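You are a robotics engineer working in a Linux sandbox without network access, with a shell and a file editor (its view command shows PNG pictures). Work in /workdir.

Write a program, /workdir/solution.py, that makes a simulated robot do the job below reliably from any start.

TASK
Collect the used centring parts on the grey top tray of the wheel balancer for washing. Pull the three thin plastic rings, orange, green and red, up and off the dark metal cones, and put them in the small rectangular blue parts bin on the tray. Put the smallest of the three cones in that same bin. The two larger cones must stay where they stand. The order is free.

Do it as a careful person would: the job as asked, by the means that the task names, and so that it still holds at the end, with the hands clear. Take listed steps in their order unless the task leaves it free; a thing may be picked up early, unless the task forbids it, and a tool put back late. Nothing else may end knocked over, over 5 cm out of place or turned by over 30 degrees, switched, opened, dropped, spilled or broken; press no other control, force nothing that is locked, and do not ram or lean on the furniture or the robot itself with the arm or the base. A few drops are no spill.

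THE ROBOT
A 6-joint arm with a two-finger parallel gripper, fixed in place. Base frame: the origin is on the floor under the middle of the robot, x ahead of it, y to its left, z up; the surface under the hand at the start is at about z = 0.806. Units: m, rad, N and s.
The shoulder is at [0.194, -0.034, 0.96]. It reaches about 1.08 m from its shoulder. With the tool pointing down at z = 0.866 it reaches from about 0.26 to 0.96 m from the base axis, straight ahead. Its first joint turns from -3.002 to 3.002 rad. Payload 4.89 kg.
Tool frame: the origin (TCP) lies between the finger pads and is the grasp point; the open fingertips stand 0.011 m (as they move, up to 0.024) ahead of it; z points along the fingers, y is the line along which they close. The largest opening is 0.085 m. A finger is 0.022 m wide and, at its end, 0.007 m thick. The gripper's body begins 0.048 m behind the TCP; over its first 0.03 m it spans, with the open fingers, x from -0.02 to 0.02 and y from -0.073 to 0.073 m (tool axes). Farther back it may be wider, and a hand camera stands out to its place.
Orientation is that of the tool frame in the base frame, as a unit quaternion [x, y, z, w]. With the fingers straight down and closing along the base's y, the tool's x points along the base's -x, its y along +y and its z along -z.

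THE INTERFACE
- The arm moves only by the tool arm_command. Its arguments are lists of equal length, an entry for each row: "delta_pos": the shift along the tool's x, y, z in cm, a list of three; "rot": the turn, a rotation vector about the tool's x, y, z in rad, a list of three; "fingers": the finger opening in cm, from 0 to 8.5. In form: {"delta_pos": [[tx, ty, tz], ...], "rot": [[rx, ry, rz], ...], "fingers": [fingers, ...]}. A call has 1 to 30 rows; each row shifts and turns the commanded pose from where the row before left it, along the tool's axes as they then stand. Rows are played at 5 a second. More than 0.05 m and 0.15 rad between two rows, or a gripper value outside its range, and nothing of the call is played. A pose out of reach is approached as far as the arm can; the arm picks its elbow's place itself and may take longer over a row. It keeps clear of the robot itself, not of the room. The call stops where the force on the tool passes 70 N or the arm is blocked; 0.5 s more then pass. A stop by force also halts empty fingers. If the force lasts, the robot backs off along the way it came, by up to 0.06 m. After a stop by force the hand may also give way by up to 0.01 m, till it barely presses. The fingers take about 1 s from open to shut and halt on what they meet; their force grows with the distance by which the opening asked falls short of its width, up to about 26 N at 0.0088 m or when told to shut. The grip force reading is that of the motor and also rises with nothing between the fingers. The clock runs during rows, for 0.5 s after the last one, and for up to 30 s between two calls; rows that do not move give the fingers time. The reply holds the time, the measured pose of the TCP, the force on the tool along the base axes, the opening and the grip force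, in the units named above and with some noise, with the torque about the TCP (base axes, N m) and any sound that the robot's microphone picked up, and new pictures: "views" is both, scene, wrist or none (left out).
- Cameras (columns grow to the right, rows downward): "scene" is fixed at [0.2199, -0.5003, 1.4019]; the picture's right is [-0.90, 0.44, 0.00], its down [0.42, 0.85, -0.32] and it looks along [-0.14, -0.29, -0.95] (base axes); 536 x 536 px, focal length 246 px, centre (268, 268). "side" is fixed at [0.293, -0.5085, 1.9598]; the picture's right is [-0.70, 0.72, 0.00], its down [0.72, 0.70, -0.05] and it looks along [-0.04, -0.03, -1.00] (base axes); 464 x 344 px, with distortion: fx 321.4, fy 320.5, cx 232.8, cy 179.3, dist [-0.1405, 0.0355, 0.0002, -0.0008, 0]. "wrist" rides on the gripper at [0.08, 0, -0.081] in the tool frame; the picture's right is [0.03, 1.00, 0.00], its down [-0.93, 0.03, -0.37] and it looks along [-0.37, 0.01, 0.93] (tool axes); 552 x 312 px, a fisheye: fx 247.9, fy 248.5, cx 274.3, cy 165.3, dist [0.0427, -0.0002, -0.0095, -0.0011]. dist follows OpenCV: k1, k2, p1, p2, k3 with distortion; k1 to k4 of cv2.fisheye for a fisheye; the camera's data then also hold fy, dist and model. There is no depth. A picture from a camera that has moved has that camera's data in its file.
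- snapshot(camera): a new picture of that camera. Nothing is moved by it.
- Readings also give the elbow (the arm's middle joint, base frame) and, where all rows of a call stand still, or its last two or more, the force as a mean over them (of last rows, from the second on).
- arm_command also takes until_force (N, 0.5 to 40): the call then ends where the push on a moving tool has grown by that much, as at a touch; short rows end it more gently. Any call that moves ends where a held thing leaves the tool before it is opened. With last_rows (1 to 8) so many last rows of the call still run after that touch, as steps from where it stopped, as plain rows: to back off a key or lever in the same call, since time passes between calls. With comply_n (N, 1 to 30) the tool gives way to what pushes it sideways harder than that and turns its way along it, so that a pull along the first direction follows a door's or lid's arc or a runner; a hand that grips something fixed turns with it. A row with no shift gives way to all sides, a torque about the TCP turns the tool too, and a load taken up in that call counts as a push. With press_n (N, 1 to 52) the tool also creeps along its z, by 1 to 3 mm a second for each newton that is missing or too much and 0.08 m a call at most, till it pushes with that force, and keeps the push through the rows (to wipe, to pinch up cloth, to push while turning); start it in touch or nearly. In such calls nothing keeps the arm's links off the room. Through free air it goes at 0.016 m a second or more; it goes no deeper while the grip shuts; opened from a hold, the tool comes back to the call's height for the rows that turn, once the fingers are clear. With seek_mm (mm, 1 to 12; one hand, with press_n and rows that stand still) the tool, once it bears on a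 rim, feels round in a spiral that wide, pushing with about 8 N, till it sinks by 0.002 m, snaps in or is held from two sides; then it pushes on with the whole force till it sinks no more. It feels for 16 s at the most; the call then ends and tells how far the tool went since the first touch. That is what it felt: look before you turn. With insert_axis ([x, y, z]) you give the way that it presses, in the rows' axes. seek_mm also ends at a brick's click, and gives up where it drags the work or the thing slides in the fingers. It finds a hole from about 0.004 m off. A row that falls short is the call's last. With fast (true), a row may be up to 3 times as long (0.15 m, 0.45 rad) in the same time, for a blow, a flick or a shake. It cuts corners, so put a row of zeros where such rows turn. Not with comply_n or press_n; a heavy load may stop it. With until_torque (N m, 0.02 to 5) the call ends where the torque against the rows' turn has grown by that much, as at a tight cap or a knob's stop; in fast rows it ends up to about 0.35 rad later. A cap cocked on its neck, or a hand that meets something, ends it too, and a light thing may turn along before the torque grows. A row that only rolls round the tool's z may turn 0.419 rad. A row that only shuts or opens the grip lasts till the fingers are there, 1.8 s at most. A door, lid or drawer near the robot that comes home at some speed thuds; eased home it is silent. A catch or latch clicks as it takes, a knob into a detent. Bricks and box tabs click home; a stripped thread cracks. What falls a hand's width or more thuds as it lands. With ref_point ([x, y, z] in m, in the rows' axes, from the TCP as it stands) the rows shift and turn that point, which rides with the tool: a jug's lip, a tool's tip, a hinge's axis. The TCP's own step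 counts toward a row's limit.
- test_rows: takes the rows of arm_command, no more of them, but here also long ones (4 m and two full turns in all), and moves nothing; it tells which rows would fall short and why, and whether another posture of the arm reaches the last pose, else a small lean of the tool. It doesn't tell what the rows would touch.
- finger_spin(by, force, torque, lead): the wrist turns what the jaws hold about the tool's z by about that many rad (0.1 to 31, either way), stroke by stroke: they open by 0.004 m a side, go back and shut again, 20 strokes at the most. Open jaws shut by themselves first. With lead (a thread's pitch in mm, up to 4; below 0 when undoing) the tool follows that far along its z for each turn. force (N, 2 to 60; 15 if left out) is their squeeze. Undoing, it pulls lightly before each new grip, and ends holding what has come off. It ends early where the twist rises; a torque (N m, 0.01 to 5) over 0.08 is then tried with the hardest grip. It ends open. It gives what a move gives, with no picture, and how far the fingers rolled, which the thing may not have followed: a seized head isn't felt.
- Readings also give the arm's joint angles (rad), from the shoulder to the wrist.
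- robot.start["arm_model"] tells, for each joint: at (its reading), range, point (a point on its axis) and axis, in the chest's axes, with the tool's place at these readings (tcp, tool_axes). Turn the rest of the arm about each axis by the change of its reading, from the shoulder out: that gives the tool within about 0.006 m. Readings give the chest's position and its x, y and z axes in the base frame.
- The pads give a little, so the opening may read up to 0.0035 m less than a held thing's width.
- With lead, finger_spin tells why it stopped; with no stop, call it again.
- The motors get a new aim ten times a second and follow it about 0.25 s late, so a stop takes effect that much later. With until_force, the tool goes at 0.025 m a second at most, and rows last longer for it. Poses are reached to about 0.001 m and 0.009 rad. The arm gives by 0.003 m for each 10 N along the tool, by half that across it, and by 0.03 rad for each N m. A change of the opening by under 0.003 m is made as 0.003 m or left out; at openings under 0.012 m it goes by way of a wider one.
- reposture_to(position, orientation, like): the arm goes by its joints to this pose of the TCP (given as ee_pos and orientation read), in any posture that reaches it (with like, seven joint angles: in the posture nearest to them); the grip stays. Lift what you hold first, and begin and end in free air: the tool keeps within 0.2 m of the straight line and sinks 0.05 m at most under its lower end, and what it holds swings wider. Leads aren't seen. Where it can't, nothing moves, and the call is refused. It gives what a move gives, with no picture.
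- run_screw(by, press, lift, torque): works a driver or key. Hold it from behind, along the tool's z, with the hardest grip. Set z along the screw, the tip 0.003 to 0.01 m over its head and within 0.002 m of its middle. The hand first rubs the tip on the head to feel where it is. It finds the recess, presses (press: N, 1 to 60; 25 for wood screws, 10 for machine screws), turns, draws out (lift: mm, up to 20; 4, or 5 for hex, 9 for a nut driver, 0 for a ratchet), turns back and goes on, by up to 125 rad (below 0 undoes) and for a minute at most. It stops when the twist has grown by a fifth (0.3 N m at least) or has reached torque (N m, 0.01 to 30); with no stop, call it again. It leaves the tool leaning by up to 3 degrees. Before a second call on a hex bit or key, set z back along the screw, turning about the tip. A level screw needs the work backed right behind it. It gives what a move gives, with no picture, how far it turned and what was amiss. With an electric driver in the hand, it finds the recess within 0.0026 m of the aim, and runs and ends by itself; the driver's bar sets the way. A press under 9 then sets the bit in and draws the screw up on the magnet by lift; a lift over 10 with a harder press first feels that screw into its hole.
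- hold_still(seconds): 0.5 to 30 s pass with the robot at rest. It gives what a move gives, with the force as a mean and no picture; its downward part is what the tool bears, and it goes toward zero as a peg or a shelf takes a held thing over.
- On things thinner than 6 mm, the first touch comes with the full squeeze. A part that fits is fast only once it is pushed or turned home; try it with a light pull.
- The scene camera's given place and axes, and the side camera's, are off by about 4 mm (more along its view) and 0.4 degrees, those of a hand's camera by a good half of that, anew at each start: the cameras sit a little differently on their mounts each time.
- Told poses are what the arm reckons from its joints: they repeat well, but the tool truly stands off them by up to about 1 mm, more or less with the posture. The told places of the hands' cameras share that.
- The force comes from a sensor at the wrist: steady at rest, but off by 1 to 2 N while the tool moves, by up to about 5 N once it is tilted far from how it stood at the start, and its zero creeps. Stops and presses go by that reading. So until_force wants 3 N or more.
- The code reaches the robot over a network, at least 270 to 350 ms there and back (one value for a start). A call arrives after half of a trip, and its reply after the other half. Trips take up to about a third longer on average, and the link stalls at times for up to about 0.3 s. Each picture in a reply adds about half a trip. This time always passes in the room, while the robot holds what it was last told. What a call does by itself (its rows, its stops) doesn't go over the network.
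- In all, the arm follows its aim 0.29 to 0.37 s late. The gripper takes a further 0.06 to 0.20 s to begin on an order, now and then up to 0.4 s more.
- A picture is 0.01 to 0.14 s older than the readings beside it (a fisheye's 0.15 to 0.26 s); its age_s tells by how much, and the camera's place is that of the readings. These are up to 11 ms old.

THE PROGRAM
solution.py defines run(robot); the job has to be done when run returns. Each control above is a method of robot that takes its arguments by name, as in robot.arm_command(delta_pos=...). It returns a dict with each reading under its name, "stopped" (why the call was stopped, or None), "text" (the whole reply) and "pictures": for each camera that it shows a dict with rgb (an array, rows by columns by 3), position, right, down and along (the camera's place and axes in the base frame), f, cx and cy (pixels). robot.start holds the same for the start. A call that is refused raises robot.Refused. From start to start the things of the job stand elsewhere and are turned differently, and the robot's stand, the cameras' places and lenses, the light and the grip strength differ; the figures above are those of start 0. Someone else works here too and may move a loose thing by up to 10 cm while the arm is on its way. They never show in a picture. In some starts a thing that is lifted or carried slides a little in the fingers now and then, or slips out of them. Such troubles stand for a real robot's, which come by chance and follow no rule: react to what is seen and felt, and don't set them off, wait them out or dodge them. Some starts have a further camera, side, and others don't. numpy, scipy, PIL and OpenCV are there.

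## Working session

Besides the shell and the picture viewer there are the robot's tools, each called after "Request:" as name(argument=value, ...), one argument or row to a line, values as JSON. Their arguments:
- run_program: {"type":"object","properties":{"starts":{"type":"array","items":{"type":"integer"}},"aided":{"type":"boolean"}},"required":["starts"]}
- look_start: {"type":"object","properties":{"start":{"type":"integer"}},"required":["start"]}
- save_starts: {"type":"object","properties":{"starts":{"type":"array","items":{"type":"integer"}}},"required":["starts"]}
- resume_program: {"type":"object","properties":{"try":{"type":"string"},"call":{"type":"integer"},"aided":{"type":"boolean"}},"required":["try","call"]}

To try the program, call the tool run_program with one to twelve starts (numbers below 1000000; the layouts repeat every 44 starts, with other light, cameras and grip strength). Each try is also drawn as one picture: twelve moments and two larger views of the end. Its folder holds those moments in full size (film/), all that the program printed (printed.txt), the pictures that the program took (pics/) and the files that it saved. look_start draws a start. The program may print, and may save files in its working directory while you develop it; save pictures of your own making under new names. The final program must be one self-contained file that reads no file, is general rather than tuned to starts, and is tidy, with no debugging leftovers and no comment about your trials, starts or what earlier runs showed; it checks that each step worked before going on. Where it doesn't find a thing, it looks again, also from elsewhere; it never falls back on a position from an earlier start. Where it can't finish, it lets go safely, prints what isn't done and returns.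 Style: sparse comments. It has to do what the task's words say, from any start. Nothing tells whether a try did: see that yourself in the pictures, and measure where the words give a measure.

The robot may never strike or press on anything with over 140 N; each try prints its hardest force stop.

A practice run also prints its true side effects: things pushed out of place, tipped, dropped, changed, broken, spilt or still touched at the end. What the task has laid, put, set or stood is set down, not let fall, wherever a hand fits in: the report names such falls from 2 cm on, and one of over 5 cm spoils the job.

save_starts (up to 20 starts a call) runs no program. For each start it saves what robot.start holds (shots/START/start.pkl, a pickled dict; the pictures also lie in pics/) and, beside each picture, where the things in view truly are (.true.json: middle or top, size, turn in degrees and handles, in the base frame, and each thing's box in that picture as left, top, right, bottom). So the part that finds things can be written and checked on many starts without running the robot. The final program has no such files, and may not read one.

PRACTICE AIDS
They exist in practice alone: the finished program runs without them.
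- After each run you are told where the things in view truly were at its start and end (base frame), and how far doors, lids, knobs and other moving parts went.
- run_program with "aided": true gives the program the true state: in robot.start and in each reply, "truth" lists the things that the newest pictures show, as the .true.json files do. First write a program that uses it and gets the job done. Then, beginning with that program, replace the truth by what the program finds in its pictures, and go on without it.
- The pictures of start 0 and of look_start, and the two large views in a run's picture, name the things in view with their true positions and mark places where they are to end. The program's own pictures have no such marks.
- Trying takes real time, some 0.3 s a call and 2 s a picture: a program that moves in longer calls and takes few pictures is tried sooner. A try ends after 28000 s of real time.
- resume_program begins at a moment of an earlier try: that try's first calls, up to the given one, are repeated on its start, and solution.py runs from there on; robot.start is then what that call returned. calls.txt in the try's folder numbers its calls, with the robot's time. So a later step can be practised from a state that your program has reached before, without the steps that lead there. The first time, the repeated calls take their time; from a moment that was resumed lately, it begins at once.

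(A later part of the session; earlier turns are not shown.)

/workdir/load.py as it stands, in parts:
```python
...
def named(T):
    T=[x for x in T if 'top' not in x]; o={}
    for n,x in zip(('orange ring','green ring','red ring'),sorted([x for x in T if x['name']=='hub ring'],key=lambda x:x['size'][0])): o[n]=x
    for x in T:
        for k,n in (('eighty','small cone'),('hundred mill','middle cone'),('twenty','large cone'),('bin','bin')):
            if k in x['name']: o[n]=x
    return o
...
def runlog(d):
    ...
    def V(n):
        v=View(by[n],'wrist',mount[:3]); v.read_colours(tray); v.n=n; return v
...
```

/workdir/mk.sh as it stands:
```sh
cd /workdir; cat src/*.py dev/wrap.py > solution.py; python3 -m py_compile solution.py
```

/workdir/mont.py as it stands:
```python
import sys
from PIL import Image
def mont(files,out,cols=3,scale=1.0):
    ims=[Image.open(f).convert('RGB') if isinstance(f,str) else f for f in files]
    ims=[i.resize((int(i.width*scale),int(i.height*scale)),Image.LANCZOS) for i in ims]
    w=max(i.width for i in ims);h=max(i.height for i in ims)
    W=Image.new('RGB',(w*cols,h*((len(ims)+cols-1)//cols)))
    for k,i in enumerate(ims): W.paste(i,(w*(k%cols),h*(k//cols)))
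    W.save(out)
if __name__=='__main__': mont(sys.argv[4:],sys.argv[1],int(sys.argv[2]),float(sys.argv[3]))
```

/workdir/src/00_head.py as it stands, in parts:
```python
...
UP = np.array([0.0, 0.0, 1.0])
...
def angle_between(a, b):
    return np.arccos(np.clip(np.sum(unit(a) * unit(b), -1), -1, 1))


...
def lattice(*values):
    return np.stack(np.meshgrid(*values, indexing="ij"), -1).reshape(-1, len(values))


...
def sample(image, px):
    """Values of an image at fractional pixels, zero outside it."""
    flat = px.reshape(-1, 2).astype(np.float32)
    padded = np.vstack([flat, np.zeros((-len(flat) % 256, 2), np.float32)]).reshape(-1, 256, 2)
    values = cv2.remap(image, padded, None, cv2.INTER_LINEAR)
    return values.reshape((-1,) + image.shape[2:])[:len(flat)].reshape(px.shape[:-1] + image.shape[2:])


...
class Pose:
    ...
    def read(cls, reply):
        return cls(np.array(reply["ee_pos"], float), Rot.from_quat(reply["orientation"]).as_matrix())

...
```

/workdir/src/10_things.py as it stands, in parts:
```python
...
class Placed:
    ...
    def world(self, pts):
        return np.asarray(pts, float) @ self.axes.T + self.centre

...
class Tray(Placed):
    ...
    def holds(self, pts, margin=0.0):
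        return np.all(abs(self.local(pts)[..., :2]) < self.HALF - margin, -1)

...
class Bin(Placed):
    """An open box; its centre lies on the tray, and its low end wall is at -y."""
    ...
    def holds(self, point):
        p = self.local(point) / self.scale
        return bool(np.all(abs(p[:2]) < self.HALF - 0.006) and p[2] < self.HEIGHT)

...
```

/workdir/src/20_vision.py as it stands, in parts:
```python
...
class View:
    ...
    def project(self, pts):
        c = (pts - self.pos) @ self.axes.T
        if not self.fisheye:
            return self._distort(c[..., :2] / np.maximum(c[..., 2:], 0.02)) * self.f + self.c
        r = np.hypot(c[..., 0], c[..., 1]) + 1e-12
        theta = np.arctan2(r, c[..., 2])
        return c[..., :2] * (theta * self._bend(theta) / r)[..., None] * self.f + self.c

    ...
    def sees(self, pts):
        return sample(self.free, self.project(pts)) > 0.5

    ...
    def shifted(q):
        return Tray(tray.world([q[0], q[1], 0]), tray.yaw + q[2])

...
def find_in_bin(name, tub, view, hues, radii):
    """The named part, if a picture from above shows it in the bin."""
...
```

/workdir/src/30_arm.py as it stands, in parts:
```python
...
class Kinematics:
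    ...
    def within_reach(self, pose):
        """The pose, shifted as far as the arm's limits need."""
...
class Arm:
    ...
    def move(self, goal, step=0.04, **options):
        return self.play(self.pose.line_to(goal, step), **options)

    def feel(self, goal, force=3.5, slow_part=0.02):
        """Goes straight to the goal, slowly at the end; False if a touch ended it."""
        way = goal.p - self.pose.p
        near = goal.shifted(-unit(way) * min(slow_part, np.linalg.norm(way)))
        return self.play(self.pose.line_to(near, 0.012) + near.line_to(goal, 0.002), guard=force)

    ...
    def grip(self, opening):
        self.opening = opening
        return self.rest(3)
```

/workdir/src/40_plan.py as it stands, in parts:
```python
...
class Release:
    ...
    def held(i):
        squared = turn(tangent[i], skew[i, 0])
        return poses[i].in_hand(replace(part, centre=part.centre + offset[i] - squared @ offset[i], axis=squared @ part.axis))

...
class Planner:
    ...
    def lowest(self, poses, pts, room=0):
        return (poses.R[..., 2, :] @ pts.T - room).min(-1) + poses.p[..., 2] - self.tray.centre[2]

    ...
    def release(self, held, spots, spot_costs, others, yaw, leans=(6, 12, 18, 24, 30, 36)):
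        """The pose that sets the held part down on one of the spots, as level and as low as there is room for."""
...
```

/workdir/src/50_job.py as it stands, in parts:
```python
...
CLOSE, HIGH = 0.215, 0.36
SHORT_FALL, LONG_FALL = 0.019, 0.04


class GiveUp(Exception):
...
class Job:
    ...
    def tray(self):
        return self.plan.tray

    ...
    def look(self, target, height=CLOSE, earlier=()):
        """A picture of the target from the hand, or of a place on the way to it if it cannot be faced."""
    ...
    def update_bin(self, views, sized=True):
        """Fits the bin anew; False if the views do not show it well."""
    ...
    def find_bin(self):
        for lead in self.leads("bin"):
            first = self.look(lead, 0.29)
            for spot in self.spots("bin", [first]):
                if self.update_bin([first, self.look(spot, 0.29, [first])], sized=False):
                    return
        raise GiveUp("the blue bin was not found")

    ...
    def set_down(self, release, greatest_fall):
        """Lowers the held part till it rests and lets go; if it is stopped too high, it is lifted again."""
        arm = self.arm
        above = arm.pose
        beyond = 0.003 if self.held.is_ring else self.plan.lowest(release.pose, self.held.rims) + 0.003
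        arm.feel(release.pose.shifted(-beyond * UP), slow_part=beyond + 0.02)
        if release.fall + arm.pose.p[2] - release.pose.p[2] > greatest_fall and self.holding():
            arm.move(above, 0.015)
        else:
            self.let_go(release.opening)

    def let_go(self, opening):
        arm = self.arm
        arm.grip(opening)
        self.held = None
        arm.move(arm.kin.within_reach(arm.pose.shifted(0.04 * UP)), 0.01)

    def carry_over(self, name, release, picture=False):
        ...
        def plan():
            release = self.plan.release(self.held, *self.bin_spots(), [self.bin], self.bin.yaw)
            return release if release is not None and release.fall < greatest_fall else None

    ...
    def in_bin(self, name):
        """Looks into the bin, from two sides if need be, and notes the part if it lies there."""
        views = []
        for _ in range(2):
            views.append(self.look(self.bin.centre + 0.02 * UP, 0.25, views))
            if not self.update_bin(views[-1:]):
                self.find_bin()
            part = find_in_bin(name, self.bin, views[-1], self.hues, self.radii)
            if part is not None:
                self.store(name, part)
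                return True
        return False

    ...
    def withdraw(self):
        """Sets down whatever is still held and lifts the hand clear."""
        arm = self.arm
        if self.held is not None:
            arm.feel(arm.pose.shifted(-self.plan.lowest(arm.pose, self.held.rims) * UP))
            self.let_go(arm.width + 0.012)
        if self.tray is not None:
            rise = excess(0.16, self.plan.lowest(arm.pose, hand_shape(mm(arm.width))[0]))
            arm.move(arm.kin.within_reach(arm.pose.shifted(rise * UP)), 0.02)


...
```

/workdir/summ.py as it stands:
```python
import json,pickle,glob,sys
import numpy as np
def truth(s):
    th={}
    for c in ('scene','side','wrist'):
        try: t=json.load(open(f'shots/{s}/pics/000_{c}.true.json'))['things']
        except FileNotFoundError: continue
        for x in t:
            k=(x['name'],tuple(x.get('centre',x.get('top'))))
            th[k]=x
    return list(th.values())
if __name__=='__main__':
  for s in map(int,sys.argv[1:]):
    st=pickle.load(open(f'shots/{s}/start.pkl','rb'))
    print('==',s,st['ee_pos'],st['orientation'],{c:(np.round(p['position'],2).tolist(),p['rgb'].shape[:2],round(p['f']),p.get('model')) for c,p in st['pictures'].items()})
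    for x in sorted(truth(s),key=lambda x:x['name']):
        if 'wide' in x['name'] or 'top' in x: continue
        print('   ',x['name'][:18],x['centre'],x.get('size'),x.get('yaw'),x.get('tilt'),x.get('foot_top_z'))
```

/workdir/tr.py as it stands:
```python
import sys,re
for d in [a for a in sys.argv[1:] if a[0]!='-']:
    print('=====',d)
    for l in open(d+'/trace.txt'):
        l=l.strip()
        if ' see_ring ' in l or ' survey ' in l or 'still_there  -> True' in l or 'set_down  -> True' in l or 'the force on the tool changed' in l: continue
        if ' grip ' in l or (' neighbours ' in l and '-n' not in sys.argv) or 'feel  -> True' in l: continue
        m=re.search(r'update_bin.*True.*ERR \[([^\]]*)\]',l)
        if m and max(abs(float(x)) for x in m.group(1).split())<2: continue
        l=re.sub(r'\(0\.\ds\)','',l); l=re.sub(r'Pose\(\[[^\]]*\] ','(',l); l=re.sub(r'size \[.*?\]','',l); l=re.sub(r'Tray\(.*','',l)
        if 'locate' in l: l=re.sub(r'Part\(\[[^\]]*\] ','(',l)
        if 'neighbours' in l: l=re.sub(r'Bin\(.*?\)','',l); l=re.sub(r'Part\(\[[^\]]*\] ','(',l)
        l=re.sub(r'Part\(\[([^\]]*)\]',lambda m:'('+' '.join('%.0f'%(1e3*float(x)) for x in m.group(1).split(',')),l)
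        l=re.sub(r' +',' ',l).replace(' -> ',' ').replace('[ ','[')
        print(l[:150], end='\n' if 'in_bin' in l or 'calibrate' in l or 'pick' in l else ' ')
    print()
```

```bash
cd /workdir && python3 tr.py runs/017_start22 | tail -n 12; python3 tr.py runs/017_start21 runs/017_start18 runs/017_start17 | grep -n "pick False\|still_there False\|lay_down\|in_bin.*False\|None\|left the tool\|out of reach\|====" | cut -c1-700
```

```text
#17 release Release((l18) fall 9)  #19 view_with_load V19 (2 -22 22 t3 r28.4) w 0.0056 ERR [0.2 -3.7 0.9] tilt 18  #19 release Release((l18) fall 9)  #21 feel False off [0.1 -0.6 1.7]  #23 set_down None  #24 in_bin [orange ring] True (-14 -41 8 t0 r28.3)ERR [-0.2 -2.5 0.3] tilt 0 
#26 locate [green ring] [(t69 r37.2) [V25 V26]] ERR [1.1 -2.1 -5. ] tilt 61  #26 grasp Grasp((l53) o28 held (0 -30 18 t0 r37.2) c0.79)  #32 pick True w 0.0128 F [2.79 -1. -1.77] 
#32 release Release((l12) fall 8)  #34 view_with_load V34 (-1 -25 20 t12 r37.2) w 0.0128 ERR [-0.8 1.1 3.4] tilt 17  #34 release Release((l12) fall 15) (1.0s) #38 set_down None  #39 in_bin [green ring] True (6 30 8 t0 r36.9)ERR [-1.5 1.7 0.7] tilt 0 
#41 locate [red ring] [(t1 r37.1) [V40 V41]] ERR [-2.2 1.7 -0.9] tilt 0  #41 grasp Grasp((l0) o28 held (0 30 21 t0 r37.1) c0.13)  #47 pick True w 0.0036 F [-0.74 -0.17 -0.38] 
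#47 release Release((l12) fall 8)  #48 STOP stopped in row 21: the held thing left the tool; the commanded pose is now the measured one [0.3889, -0.8588, 0.9386] [-0.9, -0.6, 0.5] #49 update_bin [[V49]] True Bin([0.351 -0.902 0.803] y4 s0.928) ERR [0. -2.1] 0.3  #51 in_bin [red ring] False None 
#53 locate [red ring] [(t1 r36.7) [V52 V53]] ERR [0.1 -4. 1.2] tilt 0  #53 grasp Grasp((l0) o28 held (-0 30 21 t0 r36.7) c0.15)  #59 pick True w 0.0036 F [-0.37 -0.43 -0.1 ] 
#59 release Release((l12) fall 8)  #60 STOP stopped in row 6: the held thing left the tool; the commanded pose is now the measured one [0.4342, -0.8158, 0.9265] [-0.4, 0.0, -0.3] #62 locate [red ring] [(t1 r36.4) [V61 V62]] ERR [2.6 1.4 2.4] tilt 180  #62 update_bin [[V61 V62]] True Bin([0.348 -0.903 0.803] y6 s0.928) ERR [-3.5 -2.9] 1.9  #62 grasp Grasp((l0) o28 held (0 -30 21 t0 r36.4) c0.12)  #68 pick False w 0.0281 F [-0.5 -0.1 -0.2] 
#70 locate [red ring] [(t0 r36.4) [V69 V70]] ERR [73. -60.8 2. ] tilt 180  #70 update_bin [[V69 V70]] True Bin([0.349 -0.902 0.803] y5 s0.928) ERR [-2.1 -2. ] 0.7  #70 grasp Grasp((l0) o28 held (-0 30 21 t0 r36.4) c0.16)  #76 pick True w 0.0036 F [-0.48 -0.61 0.09] 
#76 release Release((l12) fall 7)  #77 view_with_load V77 (-2 27 21 t5 r36.4) w 0.0036 ERR [-5.5 0.9 -0.6] tilt 168  #77 release Release((l12) fall 4)  #79 feel False off [-1.1 0.7 3.1]  #81 set_down None  #82 in_bin [red ring] True (1 17 18 t0 r36.4)ERR [-1.3 -3.5 2.3] tilt 167 
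#86 locate [small cone] [(t0 r37.0) [V85 V86]] ERR [-0.4 -0.9 -0.5] tilt 0 (1.3s) #86 update_bin [[V85 V86]] True Bin([0.351 -0.902 0.803] y4 s0.928) ERR [0.2 -2.2] -0.1  #86 grasp Grasp((l0) o40 held (0 -25 18 t180 r37.0) c0.00)  #92 pick True w 0.0180 F [-0.42 -0.4 -5.98] 
#92 release Release((l6) fall 4)  #93 view_with_load V93 (0 -25 18 t180 r37.0) w 0.0180 ERR [-1. -0.6 -0.3] tilt 6  #93 release Release((l6) fall 4)  #95 feel False off [-0. -0.2 23.5]  #97 set_down None  #98 update_bin [[V98]] False Bin([0.35 -0.901 0.803] y4 s0.928) ERR [-0.5 -0.5] 0.3  #101 update_bin [[V99 V101]] False Bin([0.35 -0.901 0.803] y4 s0.928) ERR [-0.5 -0.5] 0.3  #104 in_bin [small cone] True (21 25 43 t0 r37.0)ERR [198.2 -46.6 -136.2] tilt 13 

1:===== runs/017_start21
2:#4 feel False off [0. -0.3 23.5]  #6 touch_floor 0.8085  #6 calibrate [] None (array([0.548, 1.984, -2.92 ]), 
4:#17 release Release((l12) fall 6)  #18 STOP stopped in row 22: the held thing left the tool; the commanded pose is now the measured one [0.1283, -0.8142, 0.9357] [0.6, 0.1, 0.5] #20 locate [orange ring] [(t1 r29.7) [V19 V20]] ERR [-3.4 -0.3 0.6] tilt 180  #20 grasp Grasp((l0) o28 held (0 -23 21 t0 r29.7) c0.12)  #26 pick True w 0.0104 F [-0.4 0.3 -0.19] 
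5:#26 release Release((l12) fall 6)  #27 view_with_load V27 (2 -24 21 t2 r29.8) w 0.0104 ERR [0.8 -1.8 -0.1] tilt 168  #27 update_bin [[V27]] True Bin([0.097 -0.921 0.808] y-2 s0.981) ERR [-2. -0.7] 0.4  #27 release Release((l12) fall 7)  #29 feel False off [0.1 -0.1 1.9]  #31 set_down None  #32 update_bin [[V32]] True Bin([0.097 -0.918 0.808] y-2 s0.981) ERR [-2. -0.3] 0.2  #32 in_bin [orange ring] True (-16 -42 8 t0 r29.7)ERR [-0.8 -0.3 -0.6] tilt 180 
7:#40 release Release((l6) fall 4)  #42 view_with_load V42 (-0 -29 21 t5 r35.8) w 0.0125 ERR [-0.2 3.5 -0.8] tilt 6  #42 release Release((l6) fall 4)  #44 feel False off [-0.1 0.3 2.6]  #46 set_down None  #47 in_bin [green ring] True (10 36 8 t0 r35.7)ERR [0.1 3.8 -0.7] tilt 0 
9:#56 release Release((l12) fall 2)  #57 STOP stopped in row 10: the held thing left the tool; the commanded pose is now the measured one [0.4667, -0.7608, 0.9387] [0.0, 0.9, -0.3] #59 locate [red ring] [(t3 r39.0) [V58 V59]] ERR [-0.8 -3.5 -0.3] tilt 180  #59 grasp Grasp((l8) o28 held (-0 32 24 t0 r39.0) c0.51)  #65 pick True w 0.0041 F [0.53 0.91 -0.31] 
10:#65 release Release((l6) fall 4)  #66 view_with_load V66 (4 29 26 t6 r39.0) w 0.0041 ERR [1.5 2.2 2. ] tilt 170  #66 release Release((l6) fall 8)  #70 set_down None  #71 update_bin [[V71]] True Bin([0.097 -0.917 0.808] y-2 s0.981) ERR [-2.1 -0.4] 0.3  #71 in_bin [red ring] True (-1 19 18 t0 r39.0)ERR [2.8 -1.3 3.1] tilt 167 
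12:#79 release Release((l0) fall 0)  #80 view_with_load V80 (0 -26 18 t180 r39.0) w 0.0188 ERR [-1.1 -0.5 -0.2] tilt 1  #80 update_bin [[V80]] True Bin([0.097 -0.917 0.808] y-2 s0.981) ERR [-2.5 -0.3] 0.4  #80 release Release((l0) fall 0)  #82 feel False off [0.3 0.4 25.9]  #84 set_down None  #85 in_bin [small cone] True (-1 19 45 t0 r39.3)ERR [-3.5 -1.6 4.2] tilt 13 
14:===== runs/017_start18
15:#4 feel False off [-0.4 -0.7 24.5]  #6 touch_floor 0.8095  #6 calibrate [] None (array([-1.797, -0.52 , -5.934]), 
17:#16 release Release((l0) fall 0)  #17 view_with_load V17 (-0 -23 20 t3 r29.9) w 0.0124 ERR [-1.4 -3. -0.2] tilt 0  #17 release Release((l0) fall 2)  #19 feel False off [0.5 -0.3 1.3]  #21 set_down None  #22 in_bin [orange ring] True (-16 -43 8 t0 r29.8)ERR [-2. -1.6 -0.6] tilt 0 
19:#30 release Release((l0) fall 0)  #31 view_with_load V31 (3 -28 23 t3 r36.0) w 0.0040 ERR [-1.9 -2.5 -1.8] tilt 0  #31 release Release((l0) fall 2)  #35 set_down None  #36 in_bin [green ring] True (12 36 8 t0 r35.9)ERR [0.7 -3.8 -0.6] tilt 0 
21:#44 release Release((l0) fall -0)  #45 view_with_load V45 (6 30 23 t3 r38.7) w 0.0040 ERR [4.5 0.9 -1.6] tilt 0  #45 release Release((l0) fall 2)  #49 set_down None  #50 in_bin [red ring] True (2 24 18 t0 r38.8)ERR [7.1 -0.4 1.2] tilt 14 
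22:#54 locate [small cone] [(t0 r39.1) [V53 V54]] ERR [-0.1 0.3 -0.5] tilt 0 (1.8s) #54 grasp Grasp((l0) o40 held (0 26 18 t180 r39.1) c0.00)  #60 pick False w 0.0400 F [-0.3 0.3 0. ] 
24:#68 release Release((l0) fall 0)  #69 view_with_load V69 (0 26 18 t180 r39.4) w 0.0180 ERR [-0.5 1.8 -0.7] tilt 1  #69 update_bin [[V69]] True Bin([0.118 -0.671 0.809] y-29 s0.982) ERR [-2.1 -0.5] -0.0  #69 release Release((l0) fall 0)  #71 feel False off [-0.3 0. 26.1]  #73 set_down None  #74 in_bin [small cone] True (-6 -2 45 t0 r39.3)ERR [4.9 -1.7 3.2] tilt 9 
26:===== runs/017_start17
27:#4 feel False off [0.4 0. 26.6]  #6 touch_floor 0.8116  #6 calibrate [] None (array([-0.826, -0.745, 6.161]), 
29:#16 release Release((l0) fall 0)  #17 view_with_load V17 (-2 -23 20 t5 r29.8) w 0.0042 ERR [-2.9 -1.6 1.2] tilt 0  #17 release Release((l6) fall 0)  #19 feel False off [-0.4 0.5 6.5]  #21 set_down None  #22 in_bin [orange ring] True (-15 -42 8 t0 r29.8)ERR [-1.8 -1. 0.5] tilt 0 
31:#30 release Release((l0) fall 0)  #32 view_with_load V32 (-1 -29 21 t4 r35.9) w 0.0122 ERR [-0.2 3. 0.6] tilt 1  #32 release Release((l6) fall 1)  #34 feel False off [-0.4 -1.5 5.1]  #36 set_down None  #37 in_bin [green ring] True (8 35 8 t0 r35.9)ERR [0.2 2.4 0.5] tilt 0 
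33:#45 release Release((l0) fall 0)  #46 STOP stopped in row 18: the held thing left the tool; the commanded pose is now the measured one [0.4458, -0.6024, 0.9353] [-0.3, 0.8, -0.1] #48 locate [red ring] [(t0 r38.8) [V47 V48]] ERR [-1.6 2.7 -1.2] tilt 178  #48 grasp Grasp((l0) o28 held (0 32 21 t0 r38.8) c0.12)  #54 pick True w 0.0042 F [-0.76 0.28 -0.26] 
34:#54 release Release((l0) fall 0)  #55 view_with_load V55 (4 28 23 t3 r38.8) w 0.0042 ERR [3.2 -0.8 3. ] tilt 177  #55 release Release((l0) fall 2)  #57 feel False off [-0.6 -0.4 3.7]  #59 set_down None  #60 in_bin [red ring] True (2 26 18 t0 r39.0)ERR [1.9 -2.4 0.3] tilt 180 
36:#72 release Release((l0) fall -0)  #73 view_with_load V73 (0 -26 18 t180 r39.2) w 0.0186 ERR [0.1 -0.6 0.4] tilt 0  #73 release Release((l0) fall -0)  #75 feel False off [0. -0.2 25.5]  #77 set_down None  #78 update_bin [[V78]] True Bin([0.105 -0.812 0.812] y-157 s0.977) ERR [-2. -0.1] -0.3  #78 in_bin [small cone] True (-8 20 45 t0 r39.1)ERR [2.1 -1.3 3.2] tilt 13 
```

```bash
cd /workdir && tail -n 22 runs/017_start22/trace.txt | cut -c1-260; cat show.py hist.py; python3 hist.py runs/017_start22 eighty 92 108; python3 show.py runs/017_start22 3 0.9 93 98 99 101 102 103 104
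```

```text
#82 in_bin [red ring] -> True Part([0.0013, 0.0171, 0.0177] t0 r36.4)ERR [-1.3 -3.5  2.3] tilt 167 size [0.066, 0.069, 0.009] (0.1s)
#86 locate [small cone] -> [Part([0.2536, -0.7049, 0.8235] t0 r37.0) [V85 V86]] ERR [-0.4 -0.9 -0.5] tilt 0 size [0.074, 0.071, 0.042] (1.3s)
 #86 update_bin [[V85 V86]] -> True Bin([ 0.351 -0.902  0.803] y4 s0.928) ERR [ 0.2 -2.2] -0.1 (0.0s)
#86 neighbours  -> [Bin([ 0.351 -0.902  0.803] y4 s0.928)] tray [ 529.1 -647.5] 118.3 (0.5s)
#86 grasp  -> Grasp(Pose([ 0.254 -0.68   0.842] l0) o40 held Part([0.0, -0.0248, 0.0185] t180 r37.0) c0.00)  (0.1s)
 #87 still_there  -> True  (0.0s)
 #89 feel  -> True off [-0.2 -0.4  0. ] (0.0s)
 #90 grip [0.0000] -> True w 0.0180 F [-0.33  0.06  0.53] (0.0s)
#92 pick  -> True w 0.0180 F [-0.42 -0.4  -5.98] (0.1s)
#92 release  -> Release(Pose([ 0.359 -0.861  0.867] l6) fall 4)  (0.3s)
#93 view_with_load  -> V93 Part([0.0, -0.0248, 0.0185] t180 r37.0) w 0.0180 ERR [-1.  -0.6 -0.3] tilt 6 size [0.074, 0.071, 0.042] (0.0s)
#93 update_bin [[V93]] -> True Bin([ 0.35  -0.901  0.803] y4 s0.928) ERR [-0.5 -0.5] 0.3 (0.1s)
#93 release  -> Release(Pose([ 0.358 -0.86   0.867] l6) fall 4)  (0.3s)
   #95 STOP stopped in row 19: the force on the tool changed by as much as was asked; the commanded pose now lies on the r [0.3584, -0.8599, 0.8654] [0.3, -0.5, -3.4]
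 #95 feel  -> False off [-0.  -0.2 23.5] (0.0s)
 #96 grip [0.0290] -> True w 0.0296 F [-0.19 -0.01 -2.67] (0.0s)
#97 set_down  -> None  (0.0s)
 #98 update_bin [[V98]] -> False Bin([ 0.35  -0.901  0.803] y4 s0.928) ERR [-0.5 -0.5] 0.3 (0.1s)
 #101 update_bin [[V99 V101]] -> False Bin([ 0.35  -0.901  0.803] y4 s0.928) ERR [-0.5 -0.5] 0.3 (0.1s)
 #104 update_bin [[V103 V104]] -> True Bin([ 0.35  -0.901  0.803] y4 s0.925) ERR [-1.1 -1.1] -0.2 (0.0s)
#104 in_bin [small cone] -> True Part([0.021, 0.0252, 0.0431] t0 r37.0)ERR [ 198.2  -46.6 -136.2] tilt 13 size [0.074, 0.071, 0.042] (0.6s)
#107 see_ring [orange ring [V107] [ 0.198 -0.943  0.833] 0.0600] -> [None 0.0000]  (0.0s)
from load import *
L=pickle.load(open(sys.argv[1]+'/log.pkl','rb'))
by={r['n']:r for r in L}
ims=[]
for n in sys.argv[4:]:
    p=by[int(n)]['pictures']; p=p.get('wrist') or list(p.values())[0]
    im=gam(p['rgb'],0.8).copy(); cv2.putText(im,n,(5,20),0,0.7,(255,255,0),2); ims.append(Image.fromarray(im))
mont(ims,'pics/m.png',int(sys.argv[2]),float(sys.argv[3]))
from load import *
L=pickle.load(open(sys.argv[1]+'/log.pkl','rb')); a,b=int(sys.argv[3]),int(sys.argv[4])
for r in L:
    if a<=r['n']<=b and 'ee_pos' in r:
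        print(r['n'],r['clock'],r['ee_pos'],r['width'],r['contact_force'],[(x['centre'],x['tilt'],x['yaw']) for x in r.get('truth') or [] if sys.argv[2] in x['name'] and 'centre' in x], 'PIC' if r.get('pictures') else '',(r['stopped'] or '')[:60])
92 307.7 [0.2536, -0.6804, 0.8722] 0.018 [-0.5, -0.4, -6.2] [([0.254, -0.704, 0.853], 0, -161.0)]  
93 311.9 [0.3582, -0.8613, 0.9435] 0.018 [-0.8, -0.3, -4.8] [([0.344, -0.881, 0.926], 6, 158.0)] PIC 
94 314.2 [0.3585, -0.8589, 0.9429] 0.018 [-1.1, 0.2, -5.0] [([0.344, -0.878, 0.925], 6, 158.0)]  
95 320.0 [0.3584, -0.8599, 0.8654] 0.018 [0.3, -0.5, -3.4] [([0.344, -0.879, 0.848], 6, 158.0)]  stopped in row 19: the force on the tool changed by as much 
96 322.0 [0.3583, -0.8598, 0.8644] 0.0296 [-0.4, 0.1, -2.2] [([0.34, -0.883, 0.847], 6, 157.0)]  
97 324.2 [0.3581, -0.8599, 0.9039] 0.0296 [-0.3, -0.4, -5.7] [([0.34, -0.883, 0.887], 6, 158.0)]  
98 327.1 [0.3501, -0.8033, 0.9717] 0.0296 [-0.2, -1.2, -5.4] [([0.35, -0.832, 0.954], 0, -162.0)] PIC 
99 329.8 [0.3442, -0.7946, 1.0117] 0.0296 [0.0, -0.7, -5.4] [([0.345, -0.824, 0.994], 0, -162.0)] PIC 
100 337.0 [0.4041, -0.7956, 1.0066] 0.0296 [-1.1, -0.1, -5.4] [([0.399, -0.769, 0.984], 11, 29.0)]  
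101 340.0 [0.4198, -0.7955, 1.0048] 0.0296 [-0.9, -0.7, -5.3] [([0.435, -0.774, 0.982], 13, -12.0)] PIC 
102 343.3 [0.3689, -0.7588, 1.0822] 0.0296 [-0.6, -0.5, -5.5] [([0.369, -0.729, 1.064], 1, 18.0)] PIC 
103 345.9 [0.339, -0.7901, 1.0121] 0.0296 [0.0, -0.5, -5.0] [([0.339, -0.76, 0.994], 0, 18.0)] PIC 
104 349.8 [0.1923, -0.8431, 1.0044] 0.0296 [0.4, -0.4, -5.0] [([0.171, -0.828, 0.982], 13, 78.0)] PIC 
107 354.7 [0.1768, -0.8579, 0.9391] 0.0296 [-0.4, -0.8, 0.0] [([0.22, -0.834, 0.824], 180, -150.0)] PIC 
108 356.7 [0.1765, -0.8578, 0.9867] 0.0296 [0.1, -0.6, 0.2] [([0.22, -0.834, 0.824], 180, -150.0)]  
```

View /workdir/pics/m.png

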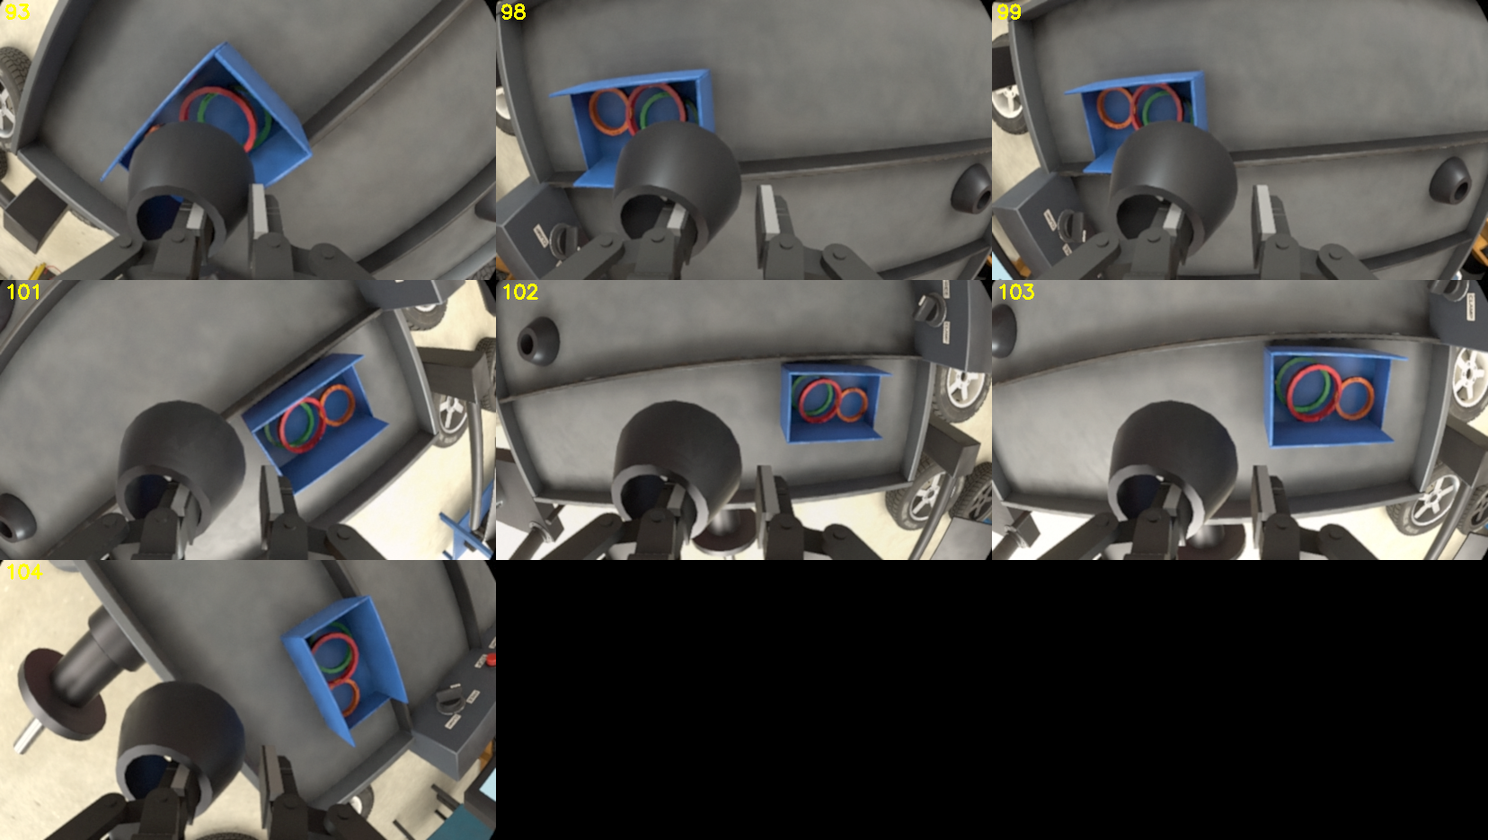

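```bash
cd /workdir && sed -n 93,99p runs/017_start22/calls.txt | cut -c1-200; cat t_inbin.py; cat > solution.py <<'E'
import numpy as np
def run(robot):
    from scipy.spatial.transform import Rotation as Rot
    R=Rot.from_quat(robot.start['orientation']).as_matrix()
    def mv(dz,n,**k):
        d=(R.T@np.array([0,0,dz*100/n])).tolist()
        r=robot.arm_command(delta_pos=[d]*n+[[0,0,0]]*1,rot=[[0,0,0]]*(n+1),fingers=[2.9]*(n+1),views='none',**k)
        print(dz,r['ee_pos'],r['contact_force'],r['width'],(r['stopped'] or '')[:40],[(x['centre'],x['tilt']) for x in r.get('truth') or [] if 'eighty' in x['name']])
    print(robot.start['ee_pos'],robot.start['contact_force'],robot.start['width'])
    mv(0.012,2)
    mv(-0.015,8,until_force=25)
    mv(0.015,3)
    mv(-0.017,8,until_force=25)
    mv(0.017,3)
E
```

```text
93 311.9 s arm_command
94 314.2 s arm_command
95 320.0 s arm_command
96 322.0 s arm_command
97 324.2 s arm_command
98 327.1 s arm_command
99 329.8 s arm_command
from load import *
for d in sys.argv[1:]:
    by,V,tray,mount=runlog(d); o=d[5:]
    split=float(re.search(r'\(-25, (?:np.float\d+\()?([\d.]+)',open(d+'/trace.txt').read()).group(1))
    H=dict(HUES); H.update({'red ring':(-25,split),'orange ring':(split,50)}); o+=' %.0f'%split
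    for l in open(d+'/trace.txt'):
        m=re.search(r'#(\d+) in_bin \[(.*?)\]',l)
        if not m: continue
        n=int(m.group(1)); v=V(n); tb=named(by[n]['truth'])['bin']
        tub=Bin(np.append(tb['centre'][:2],tray.centre[2]),np.radians(tb['yaw']),tb['size'][1]/0.16)
        inside = tub.world(tub.scale * lattice(np.linspace(-0.046, 0.046, 47), np.linspace(-0.074, 0.074, 75), [0.012]))
        o+=' | '+m.group(2)[0]+':'
        for name in RING_RADII:
            r=find_in_bin(name,tub,v,H,{k:x*tub.scale/0.95 for k,x in RING_RADII.items()})
            hits=(sample(v.tint(H[name],False),v.project(inside))>0.11).sum()
            o+=' %d'%hits+('' if r is None else '(%.1f)'%ring_agreement(r,v,H[name],False)[0])
        o+=' c%.2f'%np.mean(sample(v.plain,v.project(inside+0.022*UP))>0.5)
    print(o)
```

Request:
resume_program(
  try="017_start22",
  call=96,
  aided=true,
)

```text
start 22: the program ran to its end; ended at 333 s after 5 calls; force stops 0; side effects: the hand isn't clear of centring cone; picture: runs/018_start22/film.png
truly, at the start (base frame, m): hub ring middle [0.446, -0.439, 0.831], turned 95.0 degrees; blue weight bin top [0.351, -0.901, 0.806], turned 4.0 degrees; hub ring middle [0.719, -0.6, 0.849], turned -42.0 degrees; hub ring middle [0.249, -0.7, 0.849], turned -71.0 degrees; blue weight bin middle [0.351, -0.901, 0.837], turned 4.0 degrees; eighty millimetre centring cone middle [0.254, -0.704, 0.824], turned -161.0 degrees; one hundred millimetre centring cone middle [0.443, -0.401, 0.824], turned 27.0 degrees; one hundred twenty millimetre centring cone middle [0.727, -0.596, 0.824], turned -116.0 degrees; wide wheel balancer distance arm middle [0.087, -0.355, 0.805], slid to -0.0 (shut 0.0, open 0.18)
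truly, at the end (base frame, m): hub ring middle [0.361, -0.855, 0.81], turned -87.0 degrees; blue weight bin top [0.352, -0.897, 0.806], turned 4.0 degrees; hub ring middle [0.356, -0.868, 0.817], turned -5.0 degrees; hub ring middle [0.34, -0.939, 0.81], turned 103.0 degrees; blue weight bin middle [0.352, -0.897, 0.837], turned 4.0 degrees; eighty millimetre centring cone middle [0.346, -0.874, 0.841], turned 149.0 degrees; one hundred millimetre centring cone middle [0.443, -0.401, 0.824], turned 27.0 degrees; one hundred twenty millimetre centring cone middle [0.727, -0.596, 0.824], turned -116.0 degrees; wide wheel balancer clamp switch middle [0.508, -1.024, 0.863], turned to -0.0 degrees (shut 0.0, open 90.0); wide wheel balancer stop button middle [0.637, -1.015, 0.883], slid to -0.0 (shut 0.0, open 0.004); wide wheel balancer start button middle [0.707, -1.006, 0.883], slid to -0.0 (shut 0.0, open 0.004); wide wheel balancer shaft middle [-0.02, -0.731, 0.703], turned to -0.0 degrees (shut 0.0, open 360.0)
truly, parts that move: wide wheel balancer distance arm slides from 0 (shut) to 180 (open) mm: -0 at the start, -0 to -0 on the way, -0 at the end; wide wheel balancer clamp switch turns from 0 (shut) to 90 (open) degrees: -0 at the start, -0 to -0 on the way, -0 at the end; wide wheel balancer stop button slides from 0 (shut) to 4 (open) mm: -0 at the start, -0 to -0 on the way, -0 at the end; wide wheel balancer start button slides from 0 (shut) to 4 (open) mm: -0 at the start, -0 to -0 on the way, -0 at the end; wide wheel balancer shaft turns from 0 (shut) to 360 (open) degrees: -0 at the start, -0 to -0 on the way, -0 at the end
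[0.3585, -0.8598, 0.8645] [-0.4, 0.1, -2.2] 0.0296
0.012 [0.358, -0.8601, 0.8755] [-0.4, -0.2, -5.2] 0.0296  [([0.34, -0.884, 0.858], 6)]
-0.015 [0.3579, -0.8603, 0.8638] [-1.7, -0.3, 2.5] 0.0296  [([0.34, -0.884, 0.847], 5)]
0.015 [0.358, -0.8597, 0.8772] [-0.3, -0.1, -0.2] 0.0296  [([0.346, -0.873, 0.841], 13)]
-0.017 [0.3587, -0.8601, 0.8654] [0.5, 0.7, 10.0] 0.0296  [([0.346, -0.874, 0.84], 12)]
0.017 [0.3581, -0.8596, 0.8771] [-0.7, -0.1, -0.2] 0.0296  [([0.346, -0.874, 0.841], 13)]
```

```bash
cd /workdir && cat load.py | sed -n 1,60p; cat > t_inbin2.py <<'E'
from load import *
import glob
pos,neg=[],[]
for d in sorted(glob.glob('runs/01[467]_*')):
    try: by,V,tray,mount=runlog(d)
    except Exception as e: print(d,e); continue
    for n,r in by.items():
        if 'wrist' not in (r.get('pictures') or {}) or n<10: continue
        T=named(r['truth'])
        if 'bin' not in T: continue
        tb=T['bin']; tub=Bin(np.append(tb['centre'][:2],tray.centre[2]),np.radians(tb['yaw']),tb['size'][1]/0.16)
        v=V(n)
        ang=np.degrees(angle_between(v.pos-tub.centre,UP))
        if ang>45 or not v.sees(tub.centre+0.02*UP): continue
        c=T.get('c80') or next((x for x in r['truth'] if 'eighty' in x['name']),None)
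        inb=c is not None and tub.holds(np.array(c['centre']))
        if c is not None and not inb and c['centre'][2]>tray.centre[2]+0.07 and r['width']<0.025: continue
        inside = tub.world(tub.scale * lattice(np.linspace(-0.044, 0.044, 45), np.linspace(-0.07, 0.07, 71), [0.034]))
        drab = v.free * (cv2.dilate(v.colour, np.ones((3, 3))) < 0.27)
        m=(sample(drab,v.project(inside))>0.5).reshape(45,71).astype(np.uint8)
        op=cv2.morphologyEx(np.pad(m,3),cv2.MORPH_OPEN,np.ones((4,4)))
        (pos if inb else neg).append((round(m.mean(),3),round(op.sum()/m.size,3),int(ang),d[5:],n))
print(len(pos),len(neg))
print(sorted(pos)[:10]); print(sorted(neg)[-12:])
E
python3 t_inbin2.py
```

```text
import glob,os,sys,pickle,json,time
os.chdir('/workdir')
from summ import truth
from mont import mont
from PIL import Image
for f in sorted(glob.glob('/workdir/src/*.py')): exec(compile(open(f).read(),f,'exec'))
np.set_printoptions(precision=4,suppress=True,linewidth=200)
def st(s): return pickle.load(open(f'/workdir/shots/{s}/start.pkl','rb'))
def gam(im,g=0.6): return (255*(np.clip(im,0,255)/255.)**g).astype(np.uint8)
def named(T):
    T=[x for x in T if 'top' not in x]; o={}
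    for n,x in zip(('orange ring','green ring','red ring'),sorted([x for x in T if x['name']=='hub ring'],key=lambda x:x['size'][0])): o[n]=x
    for x in T:
        for k,n in (('eighty','small cone'),('hundred mill','middle cone'),('twenty','large cone'),('bin','bin')):
            if k in x['name']: o[n]=x
    return o
HUES={'orange ring':(11.5,50),'red ring':(-25,11.5),'green ring':(90,170),'bin':(200,245)}
import re
def runlog(d):
    L=pickle.load(open(d+'/log.pkl','rb')); by={r['n']:r for r in L}
    t=[l for l in open(d+'/trace.txt') if ' calibrate ' in l][0]
    a=re.findall(r'array\(\[([^\]]*)\]',t); mount=np.array(eval(a[0]))/1e3
    tray=Tray(np.array(eval(a[1])),float(re.search(r'yaw=np.float64\(([^)]*)',t).group(1)))
    def V(n):
        v=View(by[n],'wrist',mount[:3]); v.read_colours(tray); v.n=n; return v
    return by,V,tray,mount
33 185
[(np.float64(0.136), np.float64(0.114), 15, '016_start10', 70), (np.float64(0.139), np.float64(0.128), 14, '016_start17', 106), (np.float64(0.197), np.float64(0.17), 14, '014_start13', 83), (np.float64(0.222), np.float64(0.21), 21, '017_start16', 64), (np.float64(0.223), np.float64(0.2), 23, '017_start15', 69), (np.float64(0.224), np.float64(0.217), 23, '016_start23', 74), (np.float64(0.227), np.float64(0.205), 18, '017_start14', 64), (np.float64(0.244), np.float64(0.232), 19, '017_start19', 65), (np.float64(0.249), np.float64(0.237), 15, '017_start10', 67), (np.float64(0.262), np.float64(0.25), 18, '014_start7', 65)]
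[(np.float64(0.018), np.float64(0.01), 31, '017_start11', 22), (np.float64(0.019), np.float64(0.008), 31, '014_start8', 36), (np.float64(0.02), np.float64(0.0), 22, '017_start18', 50), (np.float64(0.022), np.float64(0.0), 28, '014_start20', 51), (np.float64(0.023), np.float64(0.0), 28, '017_start12', 45), (np.float64(0.026), np.float64(0.0), 18, '014_start7', 51), (np.float64(0.027), np.float64(0.008), 34, '017_start15', 54), (np.float64(0.031), np.float64(0.009), 31, '014_start8', 50), (np.float64(0.034), np.float64(0.0), 25, '017_start15', 52), (np.float64(0.254), np.float64(0.254), 19, '016_start23', 69), (np.float64(0.292), np.float64(0.285), 25, '017_start22', 99), (np.float64(0.336), np.float64(0.327), 26, '017_start22', 98)]
```

```bash
cd /workdir && python3 - <<'E'
p='src/50_job.py'; s=open(p).read()
s=s.replace('''        above = arm.pose
        beyond =''','''        above, laden = arm.pose, arm.force[2]
        beyond =''')
s=s.replace('''            self.let_go(release.opening)

    def let_go(self, opening):
        arm = self.arm
        arm.grip(opening)
        self.held = None
        arm.move(arm.kin.within_reach(arm.pose.shifted(0.04 * UP)), 0.01)
''','''            self.let_go(release.opening, laden)

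    def let_go(self, opening, laden):
        """Opens and lifts the hand. If a cone's weight stays on it, the cone is pressed off the finger in its bore."""
        arm = self.arm
        arm.grip(opening)
        low = arm.pose
        for push in () if self.held.is_ring else (0.004, 0.006, 0.008, 0.01):
            arm.move(low.shifted(0.012 * UP), 0.006)
            if arm.force[2] > laden + LEAST_CONE_WEIGHT:
                break
            arm.feel(low.shifted(-push * UP), 25)
        self.held = None
        arm.move(arm.kin.within_reach(low.shifted(0.04 * UP)), 0.01)
''')
s=s.replace('''            arm.feel(arm.pose.shifted(-self.plan.lowest(arm.pose, self.held.rims) * UP))
            self.let_go(arm.width + 0.012)''','''            laden = arm.force[2]
            arm.feel(arm.pose.shifted(-self.plan.lowest(arm.pose, self.held.rims) * UP))
            self.let_go(arm.width + 0.012, laden)''')
s=s.replace('''SHORT_FALL, LONG_FALL = 0.019, 0.04
''','''SHORT_FALL, LONG_FALL = 0.019, 0.04
LEAST_CONE_WEIGHT = 2.0
''')
s=s.replace('''            if not self.update_bin(views[-1:]):
                self.find_bin()
            part = find_in_bin(''','''            if not self.update_bin(views[-1:]):
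                self.find_bin()
                views = [self.look(self.bin.centre + 0.02 * UP, 0.25)]
            part = find_in_bin(''')
open(p,'w').write(s)
E
grep -h "pick  -> True w 0.01[789]" runs/01[47]_*/trace.txt | sed 's/.*F//' | awk '{print $(NF-1)}' | tr '\n' ' '; python3 hist.py runs/016_start23 eighty 64 74 | cut -c1-170
```

```text
-6.31] -6.43] -5.23] -6.09] -5.02] -6.07] -6.37] -5.95] -6.04] -6.43] -5.82] -6.37] -5.28] -6.35] -6.46] -6.49] -6.82] -5.86] ] -5.98] 64 249.8 [0.2245, -0.675, 0.9192] 0.0655 [0.0, -0.2, 0.2] [([0.246, -0.704, 0.831], 111, 51.0)]  
65 254.6 [0.2377, -0.6942, 0.8637] 0.0655 [-1.0, -0.2, 0.7] [([0.246, -0.704, 0.831], 111, 51.0)]  
66 257.0 [0.2375, -0.6942, 0.8637] 0.0437 [-0.5, 0.4, 0.7] [([0.246, -0.704, 0.831], 111, 51.0)]  
67 259.6 [0.2374, -0.6935, 0.894] 0.0437 [-0.1, -0.2, -5.8] [([0.246, -0.703, 0.862], 111, 51.0)]  
68 261.1 [0.2374, -0.6935, 0.8938] 0.0437 [-0.5, -0.5, -5.7] [([0.246, -0.703, 0.861], 111, 51.0)]  
69 265.2 [0.1721, -0.8324, 0.9639] 0.0437 [0.5, 0.8, -5.4] [([0.182, -0.831, 0.93], 107, 103.0)] PIC 
70 267.5 [0.1726, -0.8302, 0.9634] 0.0437 [0.2, -0.1, -5.7] [([0.183, -0.828, 0.93], 107, 103.0)]  
71 273.9 [0.1729, -0.8304, 0.8693] 0.0437 [0.4, -0.3, -3.9] [([0.184, -0.829, 0.836], 107, 103.0)]  stopped in row 19: the force on the tool changed by as much 
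72 275.8 [0.173, -0.8304, 0.8692] 0.0552 [0.3, 0.2, 0.5] [([0.182, -0.829, 0.834], 111, 106.0)]  
73 278.0 [0.1732, -0.8303, 0.9093] 0.0552 [0.1, -0.3, 0.3] [([0.182, -0.829, 0.834], 111, 106.0)]  
74 280.6 [0.1678, -0.8024, 0.9709] 0.0552 [0.0, 0.3, 0.4] [([0.182, -0.829, 0.834], 111, 106.0)] PIC 
```

```bash
cd /workdir && sed -i 's/LEAST_CONE_WEIGHT = 2.0/LEAST_CONE_WEIGHT = 2.5/' src/50_job.py && sh mk.sh && cat > chk.py <<'E'
import sys,re
for d in sys.argv[1:]:
    ev=[]
    for l in open(d+'/trace.txt'):
        n=re.search(r'#(\d+)',l); n=n.group(1) if n else '?'
        for k,t in (('pick  -> False','pickF'),('still_there  -> False','moved'),('lay_down','lay'),('left the tool','slip'),('out of reach','reach'),('release  -> None','norelease'),('grasp  -> None','nogrip'),('Traceback','CRASH'),('blocked','BLOCK'),('passed 70','FORCE')):
            if k in l: ev.append(t+n)
        if re.search(r'in_bin.*-> False',l): ev.append('notin'+n)
        if re.search(r'update_bin.*-> False',l): ev.append('nobin'+n)
        if re.search(r'locate.*-> \[None',l): ev.append('lost'+n)
        m=re.search(r'release  -> .*fall (\d+)',l)
        if m and int(m.group(1))>15: ev.append('fall%s@%s'%(m.group(1),n))
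    print(d[5:],' '.join(ev))
E
python3 chk.py runs/017_*
```

```text
017_start10 nobin24
017_start11 
017_start12 
017_start13 
017_start14 
017_start15 
017_start16 
017_start17 nobin24 slip46
017_start18 pickF60
017_start19 
017_start21 slip18 slip57
017_start22 slip48 notin51 slip60 pickF68 nobin98 nobin101
```

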